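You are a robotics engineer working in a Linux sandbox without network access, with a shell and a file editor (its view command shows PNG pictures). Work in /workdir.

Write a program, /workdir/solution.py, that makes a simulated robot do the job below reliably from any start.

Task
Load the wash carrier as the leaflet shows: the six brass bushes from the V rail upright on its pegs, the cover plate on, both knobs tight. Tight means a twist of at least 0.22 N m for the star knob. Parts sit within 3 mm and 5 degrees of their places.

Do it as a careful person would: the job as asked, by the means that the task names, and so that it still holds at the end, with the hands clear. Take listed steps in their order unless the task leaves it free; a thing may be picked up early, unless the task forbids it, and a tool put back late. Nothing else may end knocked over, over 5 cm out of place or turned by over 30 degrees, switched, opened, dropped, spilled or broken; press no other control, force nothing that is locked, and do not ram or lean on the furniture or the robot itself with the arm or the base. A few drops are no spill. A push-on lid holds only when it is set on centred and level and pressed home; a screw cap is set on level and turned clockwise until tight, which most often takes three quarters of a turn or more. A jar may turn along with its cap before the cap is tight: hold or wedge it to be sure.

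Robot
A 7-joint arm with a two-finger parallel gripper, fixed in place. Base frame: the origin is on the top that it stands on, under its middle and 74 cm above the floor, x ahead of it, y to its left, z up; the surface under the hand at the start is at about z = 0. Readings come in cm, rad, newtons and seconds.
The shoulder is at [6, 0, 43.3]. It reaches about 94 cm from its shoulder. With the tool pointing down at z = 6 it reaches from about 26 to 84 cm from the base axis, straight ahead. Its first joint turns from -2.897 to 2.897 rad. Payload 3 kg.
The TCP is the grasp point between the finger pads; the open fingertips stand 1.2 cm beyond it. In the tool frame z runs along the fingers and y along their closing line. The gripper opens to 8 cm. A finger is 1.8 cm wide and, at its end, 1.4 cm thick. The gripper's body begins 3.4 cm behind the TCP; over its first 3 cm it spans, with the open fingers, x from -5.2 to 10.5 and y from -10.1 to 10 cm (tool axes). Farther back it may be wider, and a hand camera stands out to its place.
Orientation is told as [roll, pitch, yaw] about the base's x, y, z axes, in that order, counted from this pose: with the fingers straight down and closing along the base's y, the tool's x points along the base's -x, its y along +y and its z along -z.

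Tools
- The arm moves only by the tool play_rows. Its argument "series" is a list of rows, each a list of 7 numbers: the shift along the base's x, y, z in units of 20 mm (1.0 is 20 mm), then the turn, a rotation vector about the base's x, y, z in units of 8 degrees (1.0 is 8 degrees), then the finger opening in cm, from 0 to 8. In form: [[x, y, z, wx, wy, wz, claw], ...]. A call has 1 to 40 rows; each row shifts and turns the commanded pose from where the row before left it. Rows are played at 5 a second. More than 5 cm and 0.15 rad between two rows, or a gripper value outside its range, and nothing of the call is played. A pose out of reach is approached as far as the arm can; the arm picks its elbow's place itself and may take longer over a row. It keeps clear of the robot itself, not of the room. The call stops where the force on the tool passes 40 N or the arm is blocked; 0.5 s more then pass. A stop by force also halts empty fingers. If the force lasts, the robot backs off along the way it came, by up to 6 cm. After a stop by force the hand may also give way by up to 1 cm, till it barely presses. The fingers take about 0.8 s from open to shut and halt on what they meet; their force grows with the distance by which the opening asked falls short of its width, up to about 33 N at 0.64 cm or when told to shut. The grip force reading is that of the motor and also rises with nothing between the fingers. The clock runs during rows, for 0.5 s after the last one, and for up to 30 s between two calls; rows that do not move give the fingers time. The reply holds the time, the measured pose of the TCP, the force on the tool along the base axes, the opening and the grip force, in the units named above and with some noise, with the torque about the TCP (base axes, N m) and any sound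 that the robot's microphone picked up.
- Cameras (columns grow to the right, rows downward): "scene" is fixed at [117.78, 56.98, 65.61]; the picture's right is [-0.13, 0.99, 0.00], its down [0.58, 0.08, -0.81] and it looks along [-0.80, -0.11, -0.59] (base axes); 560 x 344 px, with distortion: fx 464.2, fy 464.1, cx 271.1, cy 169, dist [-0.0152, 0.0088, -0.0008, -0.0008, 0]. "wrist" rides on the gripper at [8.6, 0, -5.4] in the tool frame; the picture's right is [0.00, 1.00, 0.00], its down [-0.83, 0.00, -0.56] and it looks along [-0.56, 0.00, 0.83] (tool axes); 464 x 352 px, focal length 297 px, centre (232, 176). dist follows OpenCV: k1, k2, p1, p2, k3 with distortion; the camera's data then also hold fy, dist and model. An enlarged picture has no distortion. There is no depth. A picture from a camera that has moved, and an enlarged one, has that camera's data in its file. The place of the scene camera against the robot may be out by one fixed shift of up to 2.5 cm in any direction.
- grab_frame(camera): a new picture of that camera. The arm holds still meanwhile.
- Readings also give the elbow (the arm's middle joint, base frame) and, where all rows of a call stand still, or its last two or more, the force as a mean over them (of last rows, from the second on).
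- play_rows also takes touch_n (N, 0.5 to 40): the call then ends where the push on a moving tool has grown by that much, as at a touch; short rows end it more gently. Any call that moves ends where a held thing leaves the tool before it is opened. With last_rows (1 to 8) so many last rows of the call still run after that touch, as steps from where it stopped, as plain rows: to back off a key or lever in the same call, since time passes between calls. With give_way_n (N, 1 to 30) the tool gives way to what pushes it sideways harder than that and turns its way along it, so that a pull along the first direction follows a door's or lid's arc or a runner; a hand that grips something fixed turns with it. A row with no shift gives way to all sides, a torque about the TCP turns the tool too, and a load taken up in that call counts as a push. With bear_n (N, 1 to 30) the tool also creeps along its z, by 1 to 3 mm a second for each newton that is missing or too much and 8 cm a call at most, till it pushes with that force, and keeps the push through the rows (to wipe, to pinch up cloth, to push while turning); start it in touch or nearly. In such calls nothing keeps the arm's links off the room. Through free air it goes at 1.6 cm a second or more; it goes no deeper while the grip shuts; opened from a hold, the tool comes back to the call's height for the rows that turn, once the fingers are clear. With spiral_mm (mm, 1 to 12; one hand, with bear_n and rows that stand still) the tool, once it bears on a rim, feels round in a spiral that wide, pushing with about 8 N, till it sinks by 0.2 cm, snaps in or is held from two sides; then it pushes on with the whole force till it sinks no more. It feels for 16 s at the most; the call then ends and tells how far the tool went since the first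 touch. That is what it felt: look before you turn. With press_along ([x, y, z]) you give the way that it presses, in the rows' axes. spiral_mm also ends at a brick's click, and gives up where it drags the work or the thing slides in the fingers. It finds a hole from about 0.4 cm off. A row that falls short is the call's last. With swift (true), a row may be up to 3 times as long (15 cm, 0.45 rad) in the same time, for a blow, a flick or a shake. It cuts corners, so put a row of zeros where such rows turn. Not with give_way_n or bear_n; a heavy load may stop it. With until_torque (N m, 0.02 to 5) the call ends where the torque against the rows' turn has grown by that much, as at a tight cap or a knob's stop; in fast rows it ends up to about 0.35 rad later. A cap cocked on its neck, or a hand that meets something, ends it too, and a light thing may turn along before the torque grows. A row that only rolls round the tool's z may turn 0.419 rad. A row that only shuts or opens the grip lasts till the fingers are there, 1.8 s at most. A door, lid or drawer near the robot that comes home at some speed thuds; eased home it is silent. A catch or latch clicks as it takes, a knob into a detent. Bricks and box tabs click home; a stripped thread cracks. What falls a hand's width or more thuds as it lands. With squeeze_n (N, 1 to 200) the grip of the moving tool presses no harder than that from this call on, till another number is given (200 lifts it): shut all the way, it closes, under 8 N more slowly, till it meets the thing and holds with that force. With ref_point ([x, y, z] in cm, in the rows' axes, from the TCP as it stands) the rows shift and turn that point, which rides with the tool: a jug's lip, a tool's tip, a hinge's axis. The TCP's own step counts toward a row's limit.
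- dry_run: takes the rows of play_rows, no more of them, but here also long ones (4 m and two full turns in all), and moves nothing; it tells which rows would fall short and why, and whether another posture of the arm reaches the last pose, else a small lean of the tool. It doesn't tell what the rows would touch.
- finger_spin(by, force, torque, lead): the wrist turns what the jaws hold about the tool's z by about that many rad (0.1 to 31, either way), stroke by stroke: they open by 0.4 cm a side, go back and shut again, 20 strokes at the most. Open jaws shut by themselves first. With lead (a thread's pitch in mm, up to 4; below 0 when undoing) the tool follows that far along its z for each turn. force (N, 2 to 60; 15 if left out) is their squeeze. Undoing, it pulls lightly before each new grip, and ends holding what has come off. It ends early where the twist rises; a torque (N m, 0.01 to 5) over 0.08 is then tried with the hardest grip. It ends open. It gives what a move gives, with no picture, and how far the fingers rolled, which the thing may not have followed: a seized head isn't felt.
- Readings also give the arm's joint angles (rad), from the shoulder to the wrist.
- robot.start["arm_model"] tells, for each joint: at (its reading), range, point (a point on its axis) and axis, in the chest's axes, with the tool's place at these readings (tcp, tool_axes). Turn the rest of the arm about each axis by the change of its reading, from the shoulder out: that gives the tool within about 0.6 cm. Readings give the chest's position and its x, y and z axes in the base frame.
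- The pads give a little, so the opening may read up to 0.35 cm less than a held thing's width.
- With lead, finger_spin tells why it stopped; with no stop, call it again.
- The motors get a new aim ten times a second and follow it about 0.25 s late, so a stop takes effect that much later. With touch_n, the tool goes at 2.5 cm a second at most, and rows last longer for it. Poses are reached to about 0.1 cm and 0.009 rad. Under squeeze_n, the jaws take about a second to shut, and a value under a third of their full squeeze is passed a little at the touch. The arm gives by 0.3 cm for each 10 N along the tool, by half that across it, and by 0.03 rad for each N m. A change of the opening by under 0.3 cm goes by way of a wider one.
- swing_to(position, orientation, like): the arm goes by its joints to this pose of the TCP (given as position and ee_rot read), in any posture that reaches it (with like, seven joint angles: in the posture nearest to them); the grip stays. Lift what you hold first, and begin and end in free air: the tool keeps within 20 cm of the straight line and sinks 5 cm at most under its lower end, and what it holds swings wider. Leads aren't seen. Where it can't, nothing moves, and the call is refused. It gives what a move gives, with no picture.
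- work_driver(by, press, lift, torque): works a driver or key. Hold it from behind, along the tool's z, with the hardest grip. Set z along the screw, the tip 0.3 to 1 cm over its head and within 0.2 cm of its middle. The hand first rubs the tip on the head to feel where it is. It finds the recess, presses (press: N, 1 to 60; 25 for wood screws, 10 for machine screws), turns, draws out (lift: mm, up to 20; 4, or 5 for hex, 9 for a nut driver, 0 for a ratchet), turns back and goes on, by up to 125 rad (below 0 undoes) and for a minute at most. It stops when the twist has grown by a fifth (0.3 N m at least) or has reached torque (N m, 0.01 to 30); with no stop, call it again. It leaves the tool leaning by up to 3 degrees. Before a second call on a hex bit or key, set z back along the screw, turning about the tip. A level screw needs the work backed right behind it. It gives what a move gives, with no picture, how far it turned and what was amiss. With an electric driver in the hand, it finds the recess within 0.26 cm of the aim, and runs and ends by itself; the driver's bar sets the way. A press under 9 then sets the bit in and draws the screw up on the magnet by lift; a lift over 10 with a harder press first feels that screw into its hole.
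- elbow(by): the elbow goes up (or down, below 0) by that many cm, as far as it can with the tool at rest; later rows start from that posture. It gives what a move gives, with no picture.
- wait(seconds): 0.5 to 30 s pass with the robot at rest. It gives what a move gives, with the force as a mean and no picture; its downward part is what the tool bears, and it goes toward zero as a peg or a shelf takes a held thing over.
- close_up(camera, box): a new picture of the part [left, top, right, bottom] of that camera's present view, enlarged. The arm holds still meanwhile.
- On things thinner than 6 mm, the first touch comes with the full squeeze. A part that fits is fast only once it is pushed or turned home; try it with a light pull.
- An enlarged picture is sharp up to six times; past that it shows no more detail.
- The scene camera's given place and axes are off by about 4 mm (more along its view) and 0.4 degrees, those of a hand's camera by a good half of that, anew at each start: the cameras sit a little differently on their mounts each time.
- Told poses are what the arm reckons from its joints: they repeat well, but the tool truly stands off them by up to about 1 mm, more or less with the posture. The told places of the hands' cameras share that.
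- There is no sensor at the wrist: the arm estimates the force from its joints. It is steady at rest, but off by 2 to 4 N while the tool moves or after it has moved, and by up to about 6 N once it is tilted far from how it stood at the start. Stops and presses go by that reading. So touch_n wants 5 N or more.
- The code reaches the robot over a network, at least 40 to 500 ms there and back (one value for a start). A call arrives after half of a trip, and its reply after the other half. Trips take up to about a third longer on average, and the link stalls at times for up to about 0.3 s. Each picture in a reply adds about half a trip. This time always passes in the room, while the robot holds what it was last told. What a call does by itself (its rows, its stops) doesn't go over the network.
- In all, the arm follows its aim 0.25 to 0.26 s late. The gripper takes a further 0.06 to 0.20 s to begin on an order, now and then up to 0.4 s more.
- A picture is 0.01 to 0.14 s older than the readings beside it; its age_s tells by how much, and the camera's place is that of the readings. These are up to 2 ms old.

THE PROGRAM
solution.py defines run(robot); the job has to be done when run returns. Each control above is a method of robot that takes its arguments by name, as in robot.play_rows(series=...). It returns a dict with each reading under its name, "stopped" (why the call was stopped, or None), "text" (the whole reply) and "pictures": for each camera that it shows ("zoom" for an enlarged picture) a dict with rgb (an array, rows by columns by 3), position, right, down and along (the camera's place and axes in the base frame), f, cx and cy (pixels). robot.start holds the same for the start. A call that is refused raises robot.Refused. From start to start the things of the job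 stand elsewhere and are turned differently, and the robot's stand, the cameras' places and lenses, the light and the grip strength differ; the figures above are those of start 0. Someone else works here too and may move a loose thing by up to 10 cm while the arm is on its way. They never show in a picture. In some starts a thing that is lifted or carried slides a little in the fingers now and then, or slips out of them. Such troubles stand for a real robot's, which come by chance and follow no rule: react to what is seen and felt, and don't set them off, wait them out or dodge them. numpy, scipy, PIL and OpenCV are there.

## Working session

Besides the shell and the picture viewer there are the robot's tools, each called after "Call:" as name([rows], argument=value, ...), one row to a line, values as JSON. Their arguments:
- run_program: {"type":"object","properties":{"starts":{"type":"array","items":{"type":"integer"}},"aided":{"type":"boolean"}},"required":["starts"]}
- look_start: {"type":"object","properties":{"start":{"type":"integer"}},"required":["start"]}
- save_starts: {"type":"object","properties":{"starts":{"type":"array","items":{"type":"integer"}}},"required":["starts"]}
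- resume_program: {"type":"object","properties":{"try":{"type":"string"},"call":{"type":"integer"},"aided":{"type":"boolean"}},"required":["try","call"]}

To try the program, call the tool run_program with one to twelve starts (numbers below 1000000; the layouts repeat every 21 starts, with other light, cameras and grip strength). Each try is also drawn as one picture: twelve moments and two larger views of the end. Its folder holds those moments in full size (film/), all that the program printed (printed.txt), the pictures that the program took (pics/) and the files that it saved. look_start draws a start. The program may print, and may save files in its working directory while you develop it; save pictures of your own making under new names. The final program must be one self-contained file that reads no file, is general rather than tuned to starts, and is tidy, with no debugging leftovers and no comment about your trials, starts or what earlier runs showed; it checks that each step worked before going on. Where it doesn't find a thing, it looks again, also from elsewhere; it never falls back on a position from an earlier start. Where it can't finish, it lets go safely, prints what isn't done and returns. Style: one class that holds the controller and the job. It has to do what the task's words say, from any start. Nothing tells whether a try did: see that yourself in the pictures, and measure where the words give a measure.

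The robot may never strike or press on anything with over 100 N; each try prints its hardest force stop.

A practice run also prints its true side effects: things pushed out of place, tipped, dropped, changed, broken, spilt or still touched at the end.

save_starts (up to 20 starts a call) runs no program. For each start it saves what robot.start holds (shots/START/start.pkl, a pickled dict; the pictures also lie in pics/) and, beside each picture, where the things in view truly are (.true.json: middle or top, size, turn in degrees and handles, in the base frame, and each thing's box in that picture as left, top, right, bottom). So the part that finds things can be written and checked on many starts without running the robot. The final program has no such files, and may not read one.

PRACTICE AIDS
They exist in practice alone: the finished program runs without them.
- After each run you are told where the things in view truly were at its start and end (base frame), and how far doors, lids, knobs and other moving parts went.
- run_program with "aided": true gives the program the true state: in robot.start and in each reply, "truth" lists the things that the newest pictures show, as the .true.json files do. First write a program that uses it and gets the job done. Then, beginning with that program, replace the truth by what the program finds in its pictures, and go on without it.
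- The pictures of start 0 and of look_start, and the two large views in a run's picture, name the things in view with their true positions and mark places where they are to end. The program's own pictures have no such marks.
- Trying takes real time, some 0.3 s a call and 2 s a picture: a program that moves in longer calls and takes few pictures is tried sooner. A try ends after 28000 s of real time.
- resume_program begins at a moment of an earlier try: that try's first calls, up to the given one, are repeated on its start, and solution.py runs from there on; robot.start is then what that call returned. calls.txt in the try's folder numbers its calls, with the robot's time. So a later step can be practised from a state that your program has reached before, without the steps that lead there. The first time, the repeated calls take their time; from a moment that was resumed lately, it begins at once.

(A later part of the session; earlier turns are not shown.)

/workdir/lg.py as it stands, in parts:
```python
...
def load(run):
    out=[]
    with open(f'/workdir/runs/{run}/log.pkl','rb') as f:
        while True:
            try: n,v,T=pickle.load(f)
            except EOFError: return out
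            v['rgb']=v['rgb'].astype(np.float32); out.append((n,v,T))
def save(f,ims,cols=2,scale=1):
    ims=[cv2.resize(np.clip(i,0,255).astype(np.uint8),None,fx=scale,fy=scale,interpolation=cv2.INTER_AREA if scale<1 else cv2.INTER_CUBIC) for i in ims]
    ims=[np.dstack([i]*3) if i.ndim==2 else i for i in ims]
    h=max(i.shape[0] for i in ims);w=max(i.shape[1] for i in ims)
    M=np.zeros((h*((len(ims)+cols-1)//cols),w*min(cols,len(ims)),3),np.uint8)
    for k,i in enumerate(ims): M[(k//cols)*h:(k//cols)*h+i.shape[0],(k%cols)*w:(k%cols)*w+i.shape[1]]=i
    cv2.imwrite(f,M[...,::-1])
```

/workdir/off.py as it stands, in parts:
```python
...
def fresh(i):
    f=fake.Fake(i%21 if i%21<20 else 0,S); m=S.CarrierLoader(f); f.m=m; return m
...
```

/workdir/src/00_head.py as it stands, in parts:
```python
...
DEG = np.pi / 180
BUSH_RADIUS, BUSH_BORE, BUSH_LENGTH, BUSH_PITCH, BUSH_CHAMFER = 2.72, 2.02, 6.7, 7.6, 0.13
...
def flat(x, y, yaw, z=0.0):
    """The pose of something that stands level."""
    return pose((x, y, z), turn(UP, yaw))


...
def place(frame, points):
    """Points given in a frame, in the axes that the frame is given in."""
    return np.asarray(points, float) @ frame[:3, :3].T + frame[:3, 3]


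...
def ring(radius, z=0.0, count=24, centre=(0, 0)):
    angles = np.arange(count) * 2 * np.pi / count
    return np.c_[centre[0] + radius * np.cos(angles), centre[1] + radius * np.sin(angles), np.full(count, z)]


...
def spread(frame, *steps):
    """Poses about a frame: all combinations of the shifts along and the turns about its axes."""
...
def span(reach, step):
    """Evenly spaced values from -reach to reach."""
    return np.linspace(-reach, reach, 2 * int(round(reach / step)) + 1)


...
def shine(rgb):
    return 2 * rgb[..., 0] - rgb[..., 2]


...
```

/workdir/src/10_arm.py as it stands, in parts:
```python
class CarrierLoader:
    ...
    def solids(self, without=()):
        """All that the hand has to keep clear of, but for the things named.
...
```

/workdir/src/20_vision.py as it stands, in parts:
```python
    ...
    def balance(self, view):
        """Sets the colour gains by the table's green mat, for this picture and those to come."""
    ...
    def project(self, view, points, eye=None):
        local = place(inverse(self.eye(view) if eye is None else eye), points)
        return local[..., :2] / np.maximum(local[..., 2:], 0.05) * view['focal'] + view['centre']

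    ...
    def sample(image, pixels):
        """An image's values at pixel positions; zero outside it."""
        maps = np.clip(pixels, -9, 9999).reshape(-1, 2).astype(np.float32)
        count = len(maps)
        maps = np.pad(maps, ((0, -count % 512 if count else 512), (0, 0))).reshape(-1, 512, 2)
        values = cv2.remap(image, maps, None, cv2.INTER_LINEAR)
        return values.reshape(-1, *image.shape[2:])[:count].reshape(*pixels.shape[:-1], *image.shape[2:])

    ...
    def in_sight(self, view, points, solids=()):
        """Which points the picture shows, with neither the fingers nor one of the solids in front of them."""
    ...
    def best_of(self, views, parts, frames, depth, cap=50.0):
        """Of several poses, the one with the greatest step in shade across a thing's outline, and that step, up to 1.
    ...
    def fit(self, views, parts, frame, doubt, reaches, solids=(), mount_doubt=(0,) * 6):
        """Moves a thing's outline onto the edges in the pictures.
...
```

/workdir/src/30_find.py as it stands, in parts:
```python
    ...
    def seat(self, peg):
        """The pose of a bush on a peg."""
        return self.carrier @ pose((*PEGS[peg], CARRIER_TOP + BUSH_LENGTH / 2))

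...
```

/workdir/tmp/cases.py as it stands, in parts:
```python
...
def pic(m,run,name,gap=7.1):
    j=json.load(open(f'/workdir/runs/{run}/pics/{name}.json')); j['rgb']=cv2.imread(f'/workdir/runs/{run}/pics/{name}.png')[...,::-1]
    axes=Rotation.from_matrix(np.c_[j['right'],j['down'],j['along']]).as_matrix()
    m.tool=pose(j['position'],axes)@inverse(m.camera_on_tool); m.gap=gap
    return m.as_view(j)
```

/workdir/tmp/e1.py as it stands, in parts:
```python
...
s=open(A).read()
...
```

View /workdir/runs/034_start66/film.png

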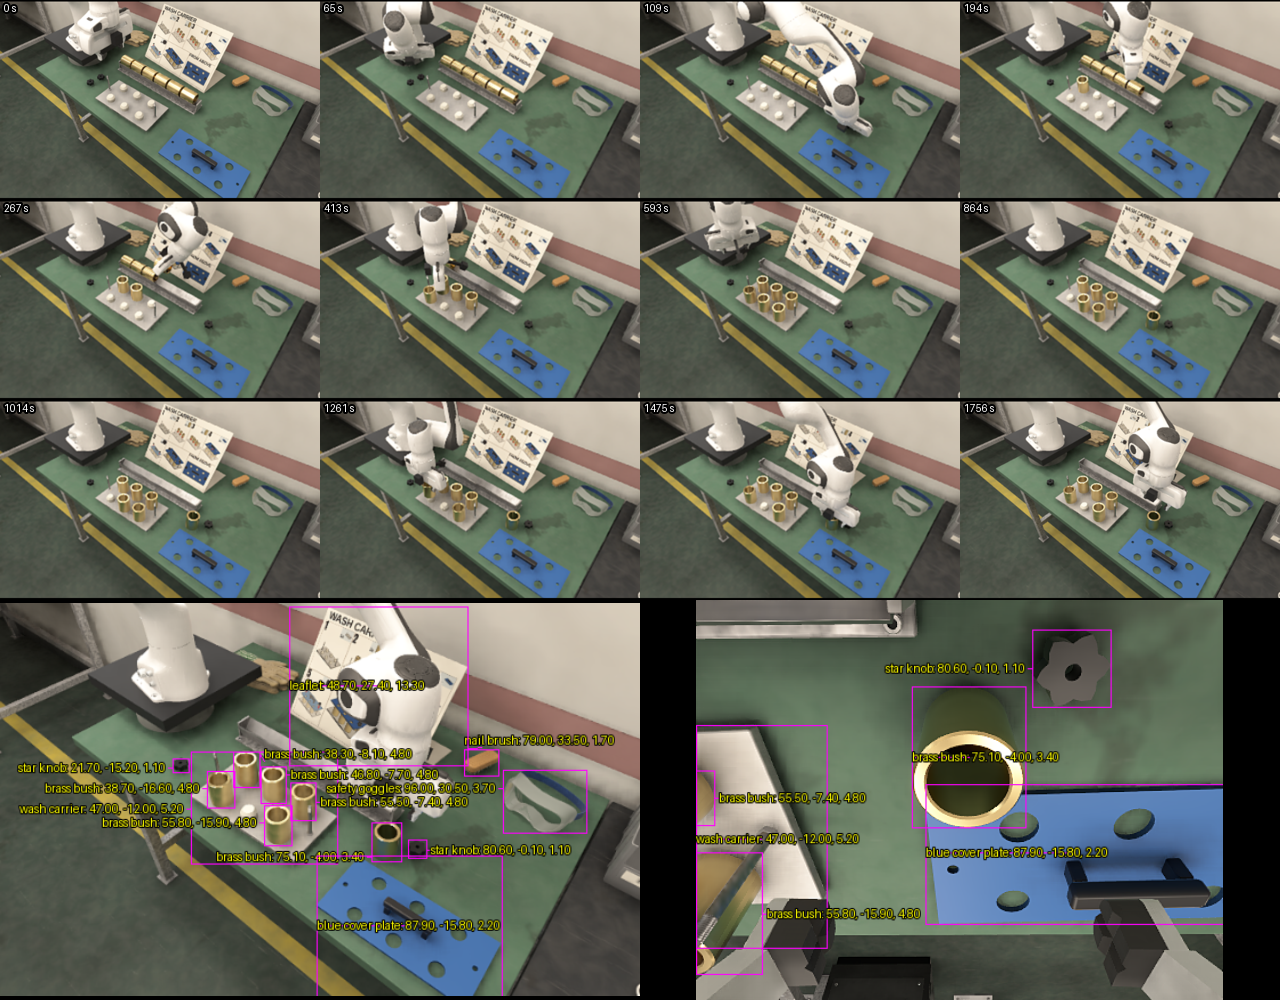

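```bash
cd /workdir; ls runs/034_start66 runs/034_start66/film; ls runs/034_start66/pics | wc -l; head -5 runs/034_start66/calls.txt | cut -c1-300; cat runs/034_start66/printed.txt
```

```text
runs/034_start66:
calls.txt
film
film.png
pics
printed.txt
solution.py

runs/034_start66/film:
00_0s.png
01_65s.png
02_109s.png
03_194s.png
04_267s.png
05_413s.png
06_593s.png
07_864s.png
08_1014s.png
09_1261s.png
10_1475s.png
11_1756s.png
426
1 2.3 s play_rows
2 5.0 s play_rows
3 5.3 s grab_frame
4 8.5 s play_rows
5 8.9 s grab_frame
Setback: not all bushes sit on their pegs.
Setback: the way down was not free.
Setback: the way down was not free.
Setback: the way down was not free.
Setback: the way down was not free.
Setback: a bush is missing.
Setback: the way down was not free.
Setback: the way down was not free.
Setback: the way down was not free.
Setback: the way down was not free.
Setback: the way down was not free.
Setback: the way down was not free.
Setback: the way down was not free.
Not done: 3 bushes to load, the cover to put on, 2 knobs to put on, the knobs to tighten.
```

```bash
cd /workdir; awk '$2>520 && $2<900' runs/034_start66/calls.txt | cut -c1-60 | paste - - - - | column -t | head -60; ls runs/034_start66/pics | grep png | tr '\n' ' ' | cut -c1-3500; cat mont.py
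```

```text
000_scene.png 000_wrist.png 003_wrist.png 006_wrist.png 009_wrist.png 012_wrist.png 014_wrist.png 017_wrist.png 019_wrist.png 022_wrist.png 025_wrist.png 028_wrist.png 029_zoom.png 036_zoom.png 046_zoom.png 047_wrist.png 061_wrist.png 071_wrist.png 077_wrist.png 085_wrist.png 091_wrist.png 097_wrist.png 107_wrist.png 112_wrist.png 120_wrist.png 126_wrist.png 132_wrist.png 141_wrist.png 147_wrist.png 155_wrist.png 160_wrist.png 165_wrist.png 174_wrist.png 179_wrist.png 186_wrist.png 191_wrist.png 197_wrist.png 206_wrist.png 211_wrist.png 219_wrist.png 224_wrist.png 228_wrist.png 237_wrist.png 243_wrist.png 250_wrist.png 255_wrist.png 258_wrist.png 260_wrist.png 265_wrist.png 267_wrist.png 270_wrist.png 272_wrist.png 274_wrist.png 276_wrist.png 279_wrist.png 283_wrist.png 285_wrist.png 287_wrist.png 290_wrist.png 293_wrist.png 295_wrist.png 298_wrist.png 300_wrist.png 303_wrist.png 305_wrist.png 307_wrist.png 311_wrist.png 314_wrist.png 317_wrist.png 320_wrist.png 323_wrist.png 328_wrist.png 331_wrist.png 333_wrist.png 337_wrist.png 342_wrist.png 345_wrist.png 347_wrist.png 351_wrist.png 356_wrist.png 359_wrist.png 363_wrist.png 366_wrist.png 372_wrist.png 377_wrist.png 387_wrist.png 389_wrist.png 391_wrist.png 393_wrist.png 395_wrist.png 399_wrist.png 403_wrist.png 409_wrist.png 414_wrist.png 424_wrist.png 426_wrist.png 428_wrist.png 430_wrist.png 434_wrist.png 437_wrist.png 444_wrist.png 449_wrist.png 459_wrist.png 461_wrist.png 463_wrist.png 465_wrist.png 467_wrist.png 471_wrist.png 474_wrist.png 481_wrist.png 486_wrist.png 495_wrist.png 497_wrist.png 499_wrist.png 501_wrist.png 503_wrist.png 506_wrist.png 509_wrist.png 512_wrist.png 514_wrist.png 517_wrist.png 520_wrist.png 523_wrist.png 525_wrist.png 528_wrist.png 530_wrist.png 533_wrist.png 535_wrist.png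 537_wrist.png 540_wrist.png 543_wrist.png 545_wrist.png 547_wrist.png 551_wrist.png 555_wrist.png 558_wrist.png 560_wrist.png 564_wrist.png 568_wrist.png 571_wrist.png 573_wrist.png 578_wrist.png 581_wrist.png 583_wrist.png 587_wrist.png 590_wrist.png 595_wrist.png 600_wrist.png 604_wrist.png 607_wrist.png 613_wrist.png 619_wrist.png 624_wrist.png 626_wrist.png 628_wrist.png 630_wrist.png 634_wrist.png 637_wrist.png 643_wrist.png 650_wrist.png 659_wrist.png 661_wrist.png 663_wrist.png 665_wrist.png 669_wrist.png 672_wrist.png 678_wrist.png 683_wrist.png 693_wrist.png 695_wrist.png 697_wrist.png 699_wrist.png 701_wrist.png 705_wrist.png 708_wrist.png 715_wrist.png 721_wrist.png 731_wrist.png 733_wrist.png 735_wrist.png 737_wrist.png 739_wrist.png 743_wrist.png 746_wrist.png 752_wrist.png 758_wrist.png 768_wrist.png 770_wrist.png 772_wrist.png 774_wrist.png 776_wrist.png 780_wrist.png 783_wrist.png 789_wrist.png 794_wrist.png 803_wrist.png 805_wrist.png 807_wrist.png 809_wrist.png 812_wrist.png 816_wrist.png 819_wrist.png 826_wrist.png 832_wrist.png 841_wrist.png 843_wrist.png 845_wrist.png 847_wrist.png 849_wrist.png 853_wrist.png 856_wrist.png 863_wrist.png 868_wrist.png 
import sys
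from PIL import Image, ImageDraw
def mont(files,out,cols=3,scale=1,label=True):
    ims=[Image.open(f).convert('RGB') for f in files]
    ims=[im.resize((int(im.width*scale),int(im.height*scale)),Image.LANCZOS) for im in ims]
    w=max(i.width for i in ims);h=max(i.height for i in ims)
    M=Image.new('RGB',(w*min(cols,len(ims)),h*((len(ims)+cols-1)//cols)))
    for i,im in enumerate(ims):
        if label: ImageDraw.Draw(im).text((3,3),'/'.join(files[i].split('/')[-3:]).replace('pics/',''),fill=(255,255,0))
        M.paste(im,((i%cols)*w,(i//cols)*h))
    M.save(out)
if __name__=='__main__':
    mont(sys.argv[4:],sys.argv[1],int(sys.argv[2]),float(sys.argv[3]))bash: column: command not found
```

```bash
cd /workdir; P=runs/034_start66/pics; python mont.py tmp/m.png 4 0.75 $P/255_wrist.png $P/258_wrist.png $P/260_wrist.png $P/265_wrist.png $P/267_wrist.png $P/270_wrist.png $P/272_wrist.png $P/274_wrist.png $P/276_wrist.png $P/279_wrist.png $P/283_wrist.png $P/285_wrist.png; cat tmp/st.py; cat lg.py; cat fake.py | head -60
```

```text
import sys; sys.path.insert(0,'/workdir')
from off import *
import pickle
def state(run,n):
    m=fresh(int(run.split('start')[1])); m.__dict__.update(pickle.load(open(f'runs/{run}/state_{n}.pkl','rb'))); return m
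if __name__=='__main__':
  ims=[]
  for run,n in (('025_start23',253),('025_start26',245),('025_start24',248)):
    m=state(run,n)
    if m.held is None: m.holding='knob'; m.hold(inverse(tool_pose((0,0,1.6),0,-42*DEG)@pose((0,0,-0.5)))); m.knobs.pop(0)
    m.joints=np.array([0,0.3,0,2.5,0,0.6,0])
    spots=m.free_spots(KNOB_RADIUS); print(run,[(s.round().tolist(),round(float(c),1)) for s,c in spots])
    O=[m.standing_option(s,c,h) for s,c in spots for h in np.arange(16)*np.pi/8]
    S=m.solids()
    tip=m.room([o['poses'][1] for o in O],m.fingers(5.6),S); body=m.room([o['poses'][1] for o in O],m.hand_body,S)
    print(' tip',np.percentile(tip,[10,50,90]),'body',np.percentile(body,[10,50,90]), m.held[:3,3])
    P=m.plans(O,5.6); print(len(P))
    ims.append(cv2.resize(top(m,spots)[60:320,40:400],None,fx=1.3,fy=1.3,interpolation=0))
  lg.save('tmp/s.png',ims,3,1)
import pickle,numpy as np,cv2
def load(run):
    out=[]
    with open(f'/workdir/runs/{run}/log.pkl','rb') as f:
        while True:
            try: n,v,T=pickle.load(f)
            except EOFError: return out
            v['rgb']=v['rgb'].astype(np.float32); out.append((n,v,T))
def save(f,ims,cols=2,scale=1):
    ims=[cv2.resize(np.clip(i,0,255).astype(np.uint8),None,fx=scale,fy=scale,interpolation=cv2.INTER_AREA if scale<1 else cv2.INTER_CUBIC) for i in ims]
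    ims=[np.dstack([i]*3) if i.ndim==2 else i for i in ims]
    h=max(i.shape[0] for i in ims);w=max(i.shape[1] for i in ims)
    M=np.zeros((h*((len(ims)+cols-1)//cols),w*min(cols,len(ims)),3),np.uint8)
    for k,i in enumerate(ims): M[(k//cols)*h:(k//cols)*h+i.shape[0],(k%cols)*w:(k%cols)*w+i.shape[1]]=i
    cv2.imwrite(f,M[...,::-1])
import numpy as np,json,pickle,sys
from scipy.spatial.transform import Rotation as Rot
class Fake:
    class Refused(Exception): pass
    def __init__(s,i,S):
        s.S=S; s.start=pickle.load(open(f'shots/{i}/start.pkl','rb')); s.start['truth']=json.load(open(f'shots/{i}/pics/000_scene.true.json'))['things']
        s.r={k:v for k,v in s.start.items() if k not in('arm_model',)}; s.m=None
    def set(s,q):
        T=s.m.chain(np.array([q]))[0][0]; s.r=dict(s.r); s.r['joint angles']=list(q); s.r['position']=T[:3,3].round(2).tolist(); s.r['ee_rot']=Rot.from_matrix(T[:3,:3]@s.S.TOOL_DOWN).as_euler('xyz').round(4).tolist(); return s.r
    def swing_to(s,position,orientation,like): s.nsw=getattr(s,'nsw',0)+1; return s.set(like)
    def play_rows(s,series,**k):
        q=np.array(s.r['joint angles']); T=s.m.chain(q[None])[0][0]
        for r in series:
            T=s.S.pose(T[:3,3]+2*np.array(r[:3]),Rot.from_rotvec(np.radians(8*np.array(r[3:6]))).as_matrix()@T[:3,:3])
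            q=s.m.solve(T[None],q[None],5,relax=False)[0][0]
        return s.set(q)
    def dry_run(s,series): return {'text':'ok'}
    def grab_frame(s,camera): return s.r
```

View /workdir/tmp/m.png

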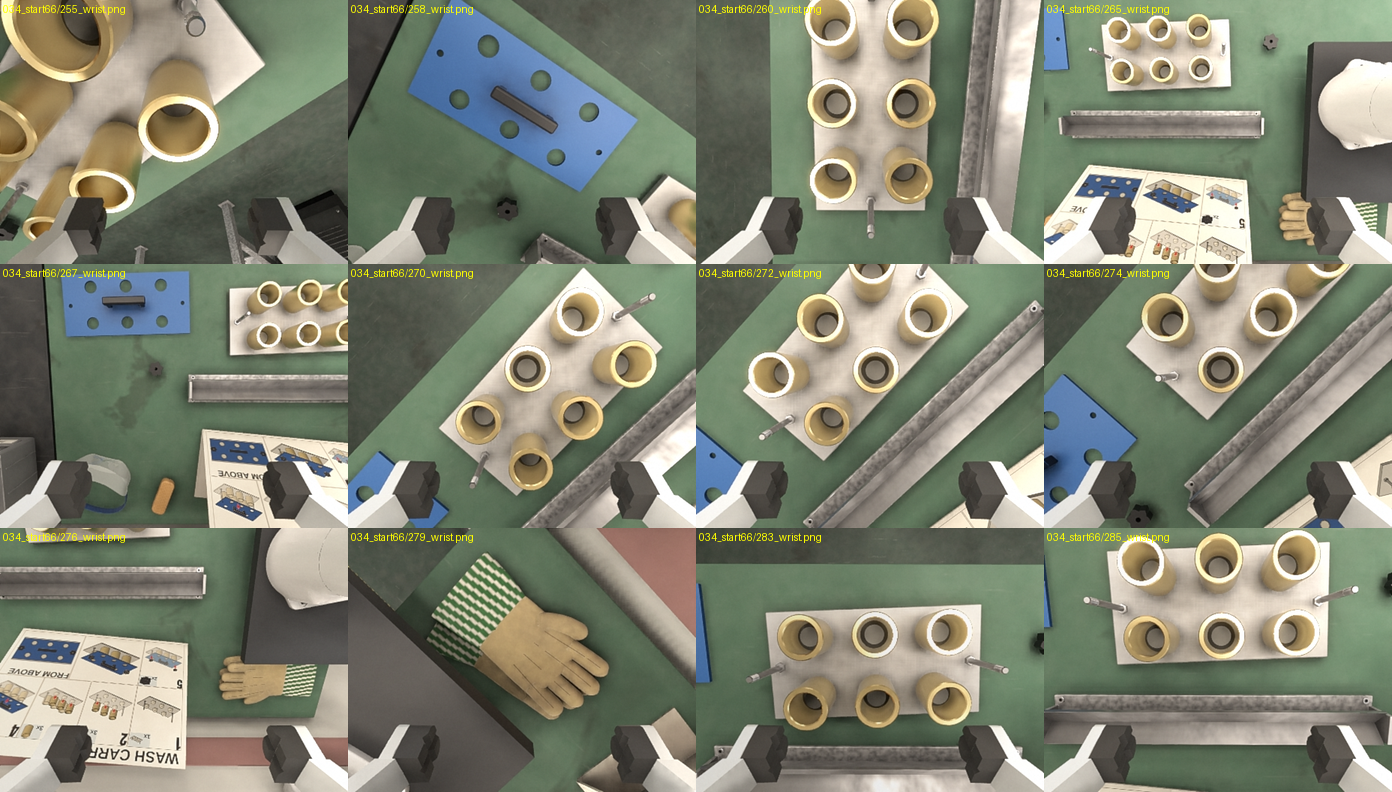

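```bash
cd /workdir; cat > tmp/r66.py <<'E'
import sys; sys.path.insert(0,'/workdir/tmp')
from cases import *
run='034_start66'
m=fresh(66)
for n in ('012','014','017'): m.balance(pic(m,run,n+'_wrist'))
print(m.gain)
m.carrier=flat(47,-12,2*DEG)
views=[pic(m,run,n+'_wrist',8) for n in ('019','022','025','028')]
c,share=m.fit(views,[(m.carrier_outline,whiteness)],m.carrier,(1,1,0,0,0,0.1),(1.5,0.8,0.4,0.2,0.2),m.solids(('table','carrier')),(0.2,0.2,0.2,0.004,0.004,0)); m.carrier=c; print(xyw(c),share)
for n in ('260','265','267','270','283','285'):
    v=pic(m,run,n+'_wrist',6.6); out=[]
    for p in range(6):
        r=[m.best_of([v],[(m.rim_outline,sh)],spread(m.seat(p),span(0.3,0.1),span(0.3,0.1)),0.2)[1] for sh in (shine,brightness,None)]
        out.append(np.round(r,2).tolist())
    print(n,out)
v=pic(m,run,'260_wrist',6.6)
for p in range(6):
    for r in (1.7,2.37,3.0):
        print(p,r,m.sample(v['rgb'],m.project(v,place(m.seat(p),ring(r,BUSH_LENGTH/2,8)))).round().astype(int).tolist())
lg.save('tmp/s.png',[v['rgb'],shine(v['rgb'])/2],2,1.5)
E
python tmp/r66.py
```

```text
[0.69 0.75 0.79]
[ 47.02 -11.97   0.     2.33] 0.9960159362549801
260 [[0.71, 0.95, 1.0], [0.95, 0.81, 0.95], [0.84, 0.56, 0.88], [0.33, 0.9, 0.95], [0.67, 0.89, 0.95], [0.56, 0.9, 0.96]]
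265 [[0.4, 0.79, 0.88], [0.46, 0.85, 0.96], [0.39, 0.79, 0.88], [0.67, 0.83, 0.92], [0.25, 0.88, 0.95], [0.17, 0.84, 0.9]]
267 [[0.64, 0.93, 0.97], [0.29, 0.91, 0.98], [0.25, 0.87, 0.95], [0.85, 0.99, 1.0], [0.73, 0.97, 0.98], [0.68, 0.96, 0.98]]
270 [[0.81, 0.89, 0.97], [0.93, 0.75, 0.91], [0.92, 0.72, 0.89], [0.27, 0.69, 0.83], [0.49, 0.81, 0.93], [0.85, 0.47, 0.82]]
283 [[0.99, 0.85, 0.95], [0.91, 0.7, 0.86], [0.89, 0.67, 0.84], [0.29, 0.75, 0.86], [0.57, 0.83, 0.94], [0.82, 0.44, 0.81]]
285 [[0.32, 0.78, 0.89], [0.68, 0.87, 0.99], [0.83, 0.47, 0.84], [0.4, 0.84, 0.93], [0.89, 0.92, 0.96], [0.41, 0.91, 0.97]]
0 1.7 [[96, 98, 91], [92, 87, 65], [115, 107, 74], [128, 120, 80], [129, 120, 81], [111, 102, 71], [87, 81, 57], [84, 84, 76]]
0 2.37 [[175, 187, 141], [175, 184, 136], [174, 178, 130], [174, 179, 134], [0, 0, 0], [174, 192, 200], [175, 192, 202], [175, 192, 201]]
0 3.0 [[105, 99, 79], [52, 66, 56], [68, 89, 75], [0, 0, 0], [0, 0, 0], [0, 0, 0], [158, 163, 159], [122, 116, 91]]
1 1.7 [[93, 91, 73], [112, 107, 80], [119, 113, 83], [111, 106, 80], [91, 87, 71], [23, 17, 6], [66, 65, 60], [41, 40, 35]]
1 2.37 [[138, 128, 89], [150, 139, 97], [157, 147, 104], [161, 151, 106], [174, 170, 123], [175, 192, 183], [175, 192, 167], [163, 153, 110]]
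1 3.0 [[97, 97, 91], [42, 53, 46], [55, 73, 61], [46, 59, 49], [119, 122, 116], [140, 143, 138], [125, 126, 117], [109, 110, 103]]
2 1.7 [[111, 102, 69], [113, 104, 70], [104, 96, 68], [86, 82, 63], [68, 69, 63], [48, 48, 44], [75, 71, 55], [100, 93, 67]]
2 2.37 [[122, 115, 77], [134, 125, 83], [142, 132, 91], [136, 126, 86], [128, 119, 81], [129, 122, 83], [129, 120, 82], [124, 115, 77]]
2 3.0 [[135, 140, 137], [46, 61, 50], [54, 71, 59], [46, 60, 50], [111, 106, 86], [133, 129, 102], [108, 112, 109], [134, 139, 136]]
3 1.7 [[107, 108, 97], [118, 119, 107], [100, 93, 64], [119, 112, 78], [130, 121, 83], [132, 122, 83], [114, 106, 74], [101, 93, 69]]
3 2.37 [[175, 192, 201], [175, 192, 202], [175, 192, 202], [174, 191, 200], [0, 0, 0], [175, 192, 197], [175, 192, 191], [175, 192, 200]]
3 3.0 [[132, 127, 102], [119, 113, 87], [174, 181, 175], [0, 0, 0], [0, 0, 0], [0, 0, 0], [93, 117, 99], [79, 96, 81]]
4 1.7 [[105, 101, 82], [50, 48, 40], [95, 96, 85], [54, 50, 33], [103, 99, 77], [109, 103, 76], [111, 102, 75], [119, 113, 86]]
4 2.37 [[175, 192, 165], [175, 192, 171], [175, 192, 202], [175, 192, 202], [175, 191, 201], [174, 192, 182], [175, 190, 150], [175, 192, 164]]
4 3.0 [[143, 147, 142], [90, 88, 81], [110, 111, 101], [149, 153, 146], [153, 157, 150], [80, 95, 83], [77, 98, 83], [72, 86, 74]]
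5 1.7 [[118, 108, 72], [103, 94, 67], [73, 67, 50], [87, 87, 79], [68, 66, 54], [98, 91, 65], [112, 104, 71], [125, 116, 76]]
5 2.37 [[175, 192, 195], [175, 192, 162], [175, 184, 140], [175, 192, 157], [175, 192, 195], [175, 192, 202], [175, 192, 202], [175, 192, 200]]
5 3.0 [[165, 173, 169], [148, 153, 151], [121, 124, 122], [120, 116, 92], [137, 133, 109], [80, 92, 77], [91, 111, 89], [87, 98, 80]]
```

View /workdir/tmp/s.png

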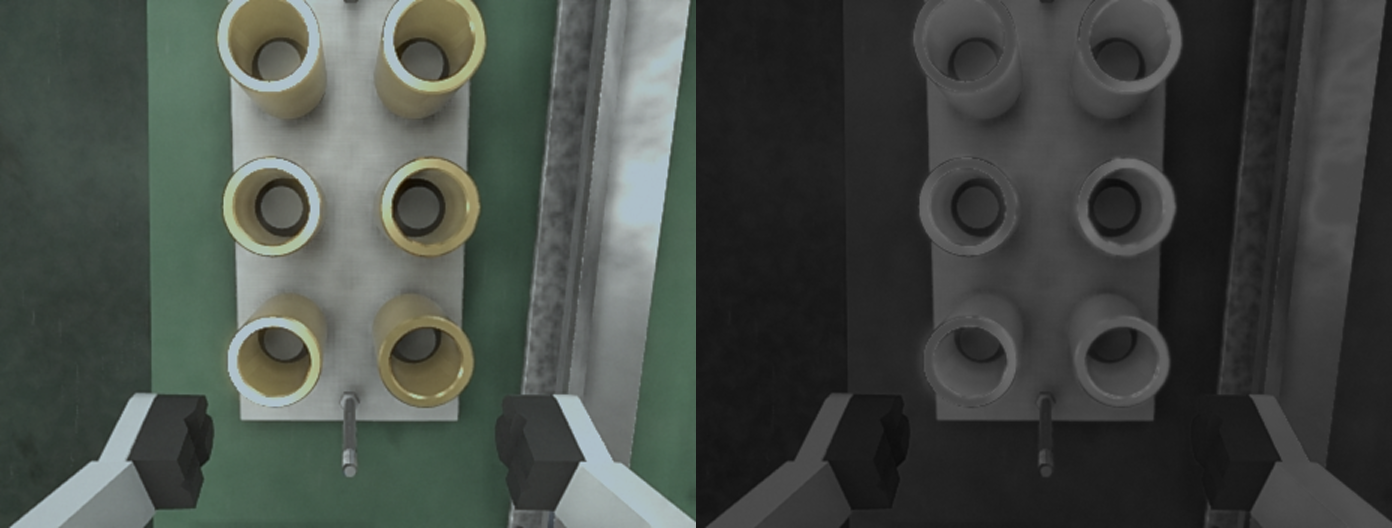

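```bash
cd /workdir; ls -d runs/02[5-9]_* runs/03[0-3]_* | tr '\n' ' '; python - <<'E'
import sys; sys.path.insert(0,'/workdir')
import lg
L=lg.load('033_start57')
import collections
print(collections.Counter(n.split(' ',1)[1] for n,v,T in L))
n,v,T=L[30]; print(n,v.keys(),v['state'].keys()); print(T[:2])
E
nproc
```

```text
runs/025_start21 runs/025_start23 runs/025_start24 runs/025_start26 runs/025_start28 runs/025_start30 runs/025_start32 runs/025_start33 runs/025_start37 runs/025_start38 runs/025_start39 runs/025_start40 runs/026_start21 runs/026_start22 runs/026_start24 runs/026_start25 runs/026_start26 runs/026_start27 runs/026_start28 runs/026_start29 runs/026_start30 runs/026_start32 runs/026_start38 runs/026_start40 runs/027_start21 runs/027_start25 runs/027_start27 runs/027_start29 runs/027_start32 runs/027_start40 runs/028_start21 runs/028_start25 runs/028_start27 runs/028_start29 runs/028_start32 runs/028_start40 runs/029_start21 runs/029_start22 runs/029_start23 runs/029_start25 runs/029_start29 runs/029_start31 runs/029_start33 runs/029_start34 runs/029_start35 runs/029_start36 runs/029_start39 runs/029_start40 runs/030_start0 runs/030_start1 runs/030_start11 runs/030_start12 runs/030_start2 runs/030_start3 runs/030_start4 runs/030_start5 runs/030_start6 runs/030_start7 runs/030_start8 runs/030_start9 runs/031_start41 runs/031_start42 runs/031_start43 runs/031_start44 runs/031_start45 runs/031_start46 runs/031_start47 runs/031_start48 runs/031_start49 runs/031_start50 runs/031_start51 runs/031_start52 runs/032_start41 runs/032_start42 runs/032_start44 runs/032_start46 runs/032_start49 runs/032_start50 runs/032_start53 runs/032_start58 runs/033_start41 runs/033_start42 runs/033_start45 runs/033_start53 runs/033_start54 runs/033_start55 runs/033_start56 runs/033_start57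 runs/033_start58 runs/033_start59 runs/033_start60 runs/033_start61 Counter({'close_up<look_at_knob': 21, 'measure_held<measure_held': 17, 'pick_lying_bush<load_bush': 6, 'load_bush<method': 6, 'set_on_peg<load_bush': 6, 'look_from<survey': 4, 'look_from<calibrate': 4, 'find_rail<survey': 3, 'look_from<locate_cover': 3, 'look_from<check_cover': 3, 'reach_cover<fetch_cover': 2, 'look_from<locate_knob': 2, 'close_up<locate_knob': 2, 'close_up<pick_knob': 2, 'close_up<measure_held': 2, '': 1, 'reach_cover<drag_cover': 1, 'look_from<check_bushes': 1})
142 pick_lying_bush<load_bush dict_keys(['rgb', 'told', 'focal', 'centre', 'open', 'tool', 'state']) dict_keys(['model_angles', 'low', 'high', 'joint_points', 'joint_axes', 'model_tool', 'shoulder', 'wrist_on_tool', 'opening', 'holding', 'held', 'load', 'gain', 'mount', 'calibrated', 'camera_on_tool', 'rail', 'carrier', 'cover', 'leaflet', 'bushes', 'knobs', 'clutter', 'false_knobs', 'bench', 'filled', 'knobs_on', 'stud_axes', 'good_places', 'aim', 'failed_poses', 'dice', 'parking_tries', 'cover_on', 'tight'])
[{'name': 'wash carrier', 'centre': [55.0, -1.1, 5.2], 'size': [31.0, 16.0, 10.3], 'yaw': 171.0, 'tilt': 0, 'foot_top_z': [0.0, 10.3]}, {'name': 'brass bush', 'centre': [29.0, 15.0, 5.9], 'size': [5.3, 5.3, 6.7], 'yaw': 90.0, 'tilt': 90, 'foot_top_z': [3.3, 8.6]}]
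2
```

```bash
cd /workdir; cat > tmp/rimdata.py <<'E'
import sys; sys.path.insert(0,'/workdir/tmp')
from cases import *
import glob,os
data=[]
for d in sorted(glob.glob('runs/033_*')+glob.glob('runs/029_*')+glob.glob('runs/026_*')):
    run=os.path.basename(d)
    L=lg.load(run); g=None
    if not L or L[0][0].split()[0]!='0': continue
    for n,v,T in L:
        who=n.split(' ',1)[1]; s=v['state']
        if s.get('carrier') is None or not s.get('calibrated') or s.get('cover_on') or T is None: continue
        if who not in ('set_on_peg<load_bush','look_from<check_bushes','look_from<survey','load_bush<method','measure_held<measure_held','look_from<locate_cover','look_from<locate_knob'): continue
        data.append((run,who,{**v,'rgb':v['rgb'].astype(np.uint8),'state':{k:s[k] for k in ('gain','mount','carrier','held','holding','bushes','filled','cover')}},[t['centre'] for t in T if 'bush' in t['name']])); g=s['gain']
    print(run,g)
pickle.dump(data,open('tmp/rim.pkl','wb')); print(len(data))
E
python tmp/rimdata.py
```

```text
026_start21 [0.76 0.79 0.79]
026_start22 [1.06 1.06 1.02]
026_start24 [0.87 0.91 0.89]
026_start25 [1.06 1.11 1.06]
026_start26 [1.28 1.26 1.19]
026_start27 [1.   1.08 1.06]
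026_start28 [0.79 0.82 0.81]
026_start29 None
026_start30 [1.05 1.15 1.16]
026_start32 [1.08 1.12 1.12]
026_start38 [0.9  0.98 0.99]
026_start40 [0.83 0.89 0.92]
029_start21 [0.78 0.81 0.81]
029_start22 [1.11 1.11 1.07]
029_start23 [0.75 0.84 0.88]
029_start25 [0.94 0.98 0.94]
029_start29 [1.12 1.13 1.11]
029_start31 [0.99 1.05 1.06]
029_start33 [0.94 1.02 1.03]
029_start34 [0.78 0.82 0.78]
029_start35 [0.79 0.83 0.84]
029_start36 [0.7  0.75 0.74]
029_start39 [1.19 1.22 1.19]
029_start40 [0.69 0.75 0.77]
033_start41 [1.04 1.04 1.  ]
033_start42 [1.14 1.22 1.21]
033_start45 [1.26 1.34 1.39]
033_start53 [1.14 1.25 1.24]
033_start54 [1.02 1.06 1.06]
033_start55 [1.08 1.1  1.02]
033_start56 [0.85 0.88 0.86]
033_start57 [0.98 1.09 1.11]
033_start58 [0.9  0.92 0.91]
033_start59 [1.   0.99 0.96]
033_start60 [1.06 1.12 1.07]
033_start61 [0.94 0.97 0.97]
1079
```

```bash
cd /workdir; cat > tmp/rimeval.py <<'E'
import sys; sys.path.insert(0,'/workdir/tmp')
from cases import *
import collections
data=pickle.load(open('tmp/rim.pkl','rb'))
m=fresh(0)
SH={'old':shine,
 'g+1':lambda c:c[...,1]+np.maximum(c[...,0]-c[...,2],0),
 'g+1.5':lambda c:c[...,1]+1.5*np.maximum(c[...,0]-c[...,2],0),
 'r+1':lambda c:c[...,0]+np.maximum(c[...,0]-c[...,2],0),
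 'g+.6':lambda c:c[...,1]+0.6*np.maximum(c[...,0]-c[...,2],0),
 'g':brightness}
R=collections.defaultdict(list)
for run,who,v,B in data:
    if who not in ('set_on_peg<load_bush','look_from<check_bushes','look_from<survey'): continue
    s=v['state']; m.mount=s['mount']; m.carrier=s['carrier']
    if s['cover'] is not None and s['cover'][2,3]>3: continue
    for over in (0,1):
        k=max(1,s['gain'][1]/0.66) if over else 1
        w={**v,'rgb':np.minimum(v['rgb']*np.float32(k),255)*(s['gain']/k).astype(np.float32),'open':v['open'].astype(np.float32)}
        for p in range(6):
            rim=place(m.seat(p),ring(2.37,BUSH_LENGTH/2))
            if m.in_sight(w,rim).mean()<0.8: continue
            full=any(np.linalg.norm(np.array(b)-m.seat(p)[:3,3])<0.7 for b in B)
            fr=spread(m.seat(p),span(0.3,0.15),span(0.3,0.15))
            R[who.split('<')[who[0]=='l'],over,full].append([m.best_of([w],[(m.rim_outline,f)],fr,0.2)[1] for f in SH.values()])
print(list(SH))
for k in sorted(R):
    a=np.array(R[k]); print(k,len(a),'ext',a.min(0) if k[2] else a.max(0),'p',np.percentile(a,3 if k[2] else 97,axis=0))
pickle.dump(dict(R),open('tmp/rimR.pkl','wb'))
E
time python tmp/rimeval.py
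```

```text
['old', 'g+1', 'g+1.5', 'r+1', 'g+.6', 'g']
('check_bushes', 0, True) 207 ext [0.55 0.67 0.61 0.57 0.61 0.42] p [0.72 0.79 0.75 0.72 0.75 0.59]
('check_bushes', 1, True) 207 ext [0.02 0.03 0.   0.   0.05 0.14] p [0.14 0.16 0.15 0.14 0.17 0.36]
('set_on_peg', 0, False) 100 ext [0.18 0.18 0.18 0.18 0.19 0.19] p [0.14 0.14 0.15 0.14 0.14 0.14]
('set_on_peg', 0, True) 244 ext [0.62 0.69 0.7  0.66 0.55 0.32] p [0.81 0.8  0.84 0.81 0.75 0.57]
('set_on_peg', 1, False) 100 ext [0.17 0.18 0.17 0.18 0.18 0.19] p [0.13 0.12 0.12 0.12 0.13 0.13]
('set_on_peg', 1, True) 244 ext [0.02 0.11 0.03 0.01 0.17 0.35] p [0.16 0.25 0.16 0.15 0.41 0.48]
('survey', 0, False) 39 ext [0.06 0.06 0.07 0.06 0.06 0.06] p [0.05 0.06 0.06 0.06 0.06 0.06]
('survey', 0, True) 99 ext [0.45 0.41 0.47 0.45 0.33 0.21] p [0.5  0.56 0.52 0.5  0.47 0.31]
('survey', 1, False) 39 ext [0.05 0.05 0.05 0.05 0.05 0.05] p [0.03 0.04 0.04 0.03 0.04 0.04]
('survey', 1, True) 99 ext [-0.05  0.16  0.05  0.02  0.18  0.14] p [0.02 0.19 0.14 0.09 0.23 0.22]
real	0m34.223s
user	0m22.048s
sys	0m1.096s
```

```bash
cd /workdir; sed -i "s/ 'g':brightness}/ 'g':brightness,'none':None}/; s/s\['gain'\]\[1\]\/0.66/s['gain'][1]\/0.7/" tmp/rimeval.py; cat >> tmp/rimeval.py <<'E'
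for k in sorted(R):
    a=np.array(R[k]); c=np.c_[np.maximum(a[:,1],a[:,5]),np.maximum(a[:,0],a[:,5]),(a[:,1]+a[:,6])/2,(np.maximum(a[:,1],a[:,5])+a[:,6])/2]
    print(k,len(a),'ext',c.min(0) if k[2] else c.max(0),'p',np.percentile(c,3 if k[2] else 97,axis=0))
ims=[]
for run,who,v,B in data:
    if who=='look_from<check_bushes' and len(ims)<12:
        s=v['state'];k=max(1,s['gain'][1]/0.7); ims.append(np.minimum(v['rgb']*np.float32(k),255))
lg.save('tmp/s.png',ims,4,0.7)
E
python tmp/rimeval.py
```

```text
['old', 'g+1', 'g+1.5', 'r+1', 'g+.6', 'g', 'none']
('check_bushes', 0, True) 207 ext [0.55 0.67 0.61 0.57 0.61 0.42 0.8 ] p [0.72 0.79 0.75 0.72 0.75 0.59 0.86]
('check_bushes', 1, True) 207 ext [0.08 0.08 0.07 0.05 0.09 0.23 0.63] p [0.2  0.23 0.22 0.2  0.27 0.44 0.78]
('set_on_peg', 0, False) 100 ext [0.18 0.18 0.18 0.18 0.19 0.19 0.44] p [0.14 0.14 0.15 0.14 0.14 0.14 0.42]
('set_on_peg', 0, True) 244 ext [0.62 0.69 0.7  0.66 0.55 0.32 0.82] p [0.81 0.8  0.84 0.81 0.75 0.57 0.93]
('set_on_peg', 1, False) 100 ext [0.18 0.18 0.17 0.18 0.18 0.18 0.44] p [0.13 0.13 0.13 0.13 0.13 0.13 0.4 ]
('set_on_peg', 1, True) 244 ext [0.06 0.2  0.09 0.07 0.31 0.32 0.7 ] p [0.25 0.35 0.27 0.25 0.51 0.54 0.79]
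('survey', 0, False) 39 ext [0.06 0.06 0.07 0.06 0.06 0.06 0.4 ] p [0.05 0.06 0.06 0.06 0.06 0.06 0.38]
('survey', 0, True) 99 ext [0.45 0.41 0.47 0.45 0.33 0.21 0.68] p [0.5  0.56 0.52 0.5  0.47 0.31 0.74]
('survey', 1, False) 39 ext [0.04 0.05 0.05 0.05 0.05 0.05 0.26] p [0.04 0.04 0.04 0.04 0.04 0.04 0.25]
('survey', 1, True) 99 ext [-0.02  0.22  0.1   0.07  0.22  0.15  0.61] p [0.05 0.25 0.18 0.14 0.33 0.25 0.66]
('check_bushes', 0, True) 207 ext [0.71 0.77 0.77 0.77] p [0.82 0.85 0.83 0.84]
('check_bushes', 1, True) 207 ext [0.23 0.23 0.35 0.43] p [0.47 0.47 0.53 0.63]
('set_on_peg', 0, False) 100 ext [0.19 0.19 0.3  0.3 ] p [0.14 0.14 0.28 0.28]
('set_on_peg', 0, True) 244 ext [0.69 0.75 0.79 0.79] p [0.8  0.84 0.87 0.87]
('set_on_peg', 1, False) 100 ext [0.18 0.18 0.29 0.29] p [0.13 0.13 0.26 0.26]
('set_on_peg', 1, True) 244 ext [0.54 0.54 0.49 0.65] p [0.62 0.62 0.58 0.72]
('survey', 0, False) 39 ext [0.06 0.06 0.22 0.22] p [0.06 0.06 0.2  0.2 ]
('survey', 0, True) 99 ext [0.41 0.45 0.54 0.54] p [0.56 0.58 0.64 0.64]
('survey', 1, False) 39 ext [0.05 0.05 0.13 0.13] p [0.04 0.04 0.12 0.12]
('survey', 1, True) 99 ext [0.25 0.24 0.46 0.46] p [0.4  0.37 0.48 0.51]
```

View /workdir/tmp/s.png

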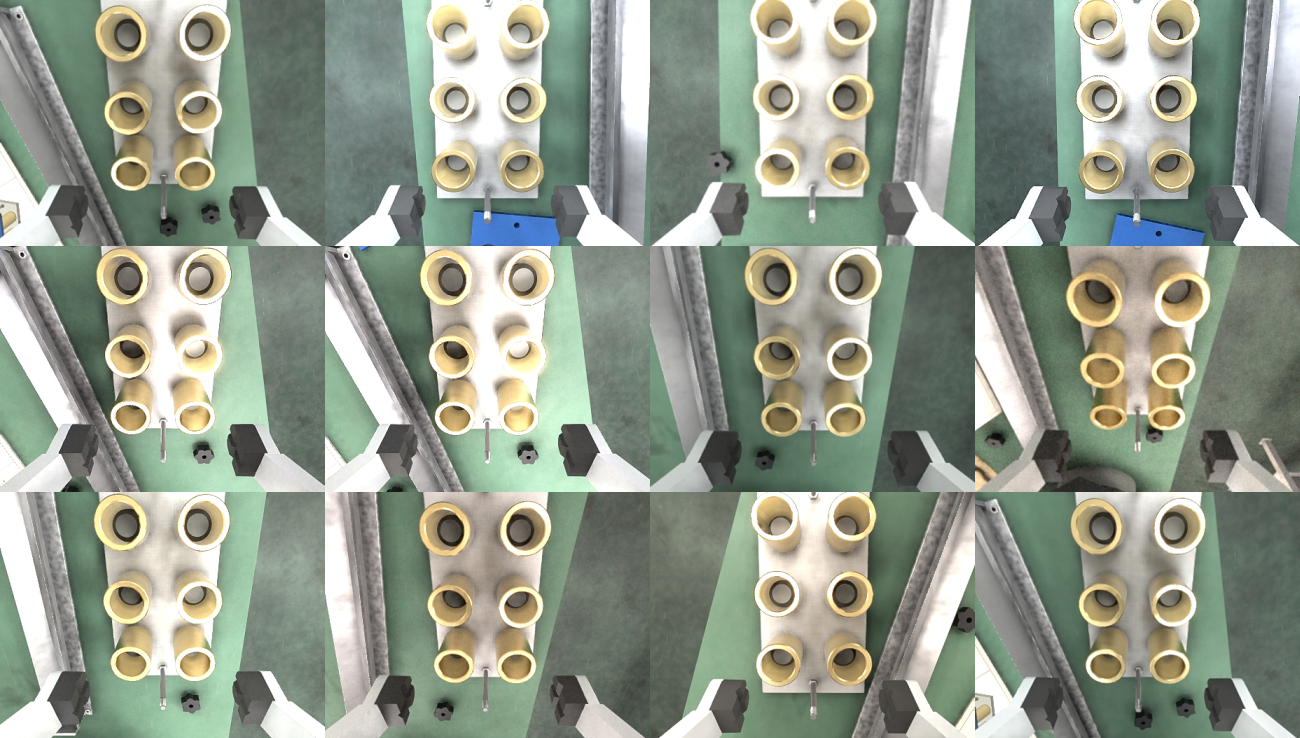

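```bash
cd /workdir; cat > tmp/rimeval2.py <<'E'
import sys; sys.path.insert(0,'/workdir/tmp')
from cases import *
import collections
R=pickle.load(open('tmp/rimR.pkl','rb'))
for k in sorted(R):
    a=np.array(R[k]); c=np.c_[(a[:,1]+a[:,6])/2,(a[:,4]+a[:,6])/2,(a[:,1]+a[:,5]+a[:,6])/3,(a[:,0]+a[:,5]+a[:,6])/3]
    print(k,len(a),'ext',c.min(0) if k[2] else c.max(0),'p',np.percentile(c,3 if k[2] else 97,axis=0))
data=pickle.load(open('tmp/rim.pkl','rb'))
m=fresh(0)
g1=lambda c:c[...,1]+np.maximum(c[...,0]-c[...,2],0)
g6=lambda c:c[...,1]+0.6*np.maximum(c[...,0]-c[...,2],0)
V={'old':([shine],[shine]),'g1+n/g1':([g1,None],[g1]),'g6+n/g6':([g6,None],[g6]),'g6+n/both':([g6,None],[g6,None]),'g6+n/n':([g6,None],[None])}
E=collections.defaultdict(list)
for run,who,v,B in data:
    if who!='load_bush<method' or not B: continue
    s=v['state']; m.mount=s['mount']; guess=s['bushes'][0]
    t=np.array(min(B,key=lambda b:np.linalg.norm(b-guess[:3,3])))
    if np.linalg.norm(t-guess[:3,3])>1.5: continue
    for over in (0,1):
        k=max(1,s['gain'][1]/0.7) if over else 1
        w={**v,'rgb':np.minimum(v['rgb']*np.float32(k),255)*(s['gain']/k).astype(np.float32),'open':v['open'].astype(np.float32)}
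        for name,(a,b) in V.items():
            f,sc=m.best_of([w],[(m.rim_outline,x) for x in a],spread(guess,span(1.5,0.1),span(1.5,0.1)),0.2)
            f,sh=m.fit([w],[(m.rim_outline,x) for x in b],f,(0.5,0.5,0,0,0,0),(0.2,0.15))
            E[name,over].append((np.linalg.norm((f[:3,3]-t)[:2]),sc,sh))
for k in sorted(E):
    a=np.array(E[k]); print(k,len(a),'err med/95/max',np.percentile(a[:,0],[50,95,100]),'score min',a[:,1].min().round(2),'share min',a[:,2].min().round(2))
E
time python tmp/rimeval2.py
```

```text
('check_bushes', 0, True) 207 ext [0.77 0.71 0.65 0.67] p [0.83 0.8  0.76 0.77]
('check_bushes', 1, True) 207 ext [0.35 0.36 0.31 0.31] p [0.53 0.54 0.51 0.52]
('set_on_peg', 0, False) 100 ext [0.3  0.3  0.26 0.26] p [0.28 0.28 0.23 0.23]
('set_on_peg', 0, True) 244 ext [0.79 0.71 0.65 0.68] p [0.87 0.84 0.79 0.8 ]
('set_on_peg', 1, False) 100 ext [0.29 0.29 0.25 0.25] p [0.26 0.26 0.21 0.21]
('set_on_peg', 1, True) 244 ext [0.49 0.57 0.53 0.46] p [0.58 0.66 0.61 0.56]
('survey', 0, False) 39 ext [0.22 0.22 0.15 0.15] p [0.2  0.2  0.15 0.14]
('survey', 0, True) 99 ext [0.54 0.51 0.43 0.45] p [0.64 0.6  0.53 0.54]
('survey', 1, False) 39 ext [0.13 0.13 0.09 0.09] p [0.12 0.12 0.09 0.09]
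('survey', 1, True) 99 ext [0.46 0.44 0.36 0.36] p [0.48 0.49 0.44 0.43]
('g1+n/g1', 0) 210 err med/95/max [0.26 0.45 0.6 ] score min 0.89 share min 0.53
('g1+n/g1', 1) 210 err med/95/max [0.25 0.45 0.6 ] score min 0.85 share min 0.53
('g6+n/both', 0) 210 err med/95/max [0.26 0.45 0.6 ] score min 0.89 share min 0.53
('g6+n/both', 1) 210 err med/95/max [0.26 0.45 0.6 ] score min 0.86 share min 0.53
('g6+n/g6', 0) 210 err med/95/max [0.27 0.46 0.6 ] score min 0.89 share min 0.53
('g6+n/g6', 1) 210 err med/95/max [0.26 0.45 0.6 ] score min 0.86 share min 0.53
('g6+n/n', 0) 210 err med/95/max [0.26 0.45 0.6 ] score min 0.89 share min 0.53
('g6+n/n', 1) 210 err med/95/max [0.26 0.45 0.6 ] score min 0.86 share min 0.53
('old', 0) 210 err med/95/max [0.26 0.45 0.59] score min 0.9 share min 0.53
('old', 1) 210 err med/95/max [0.25 0.45 0.6 ] score min 0.83 share min 0.46
real	3m5.284s
user	1m59.299s
sys	0m16.327s
```

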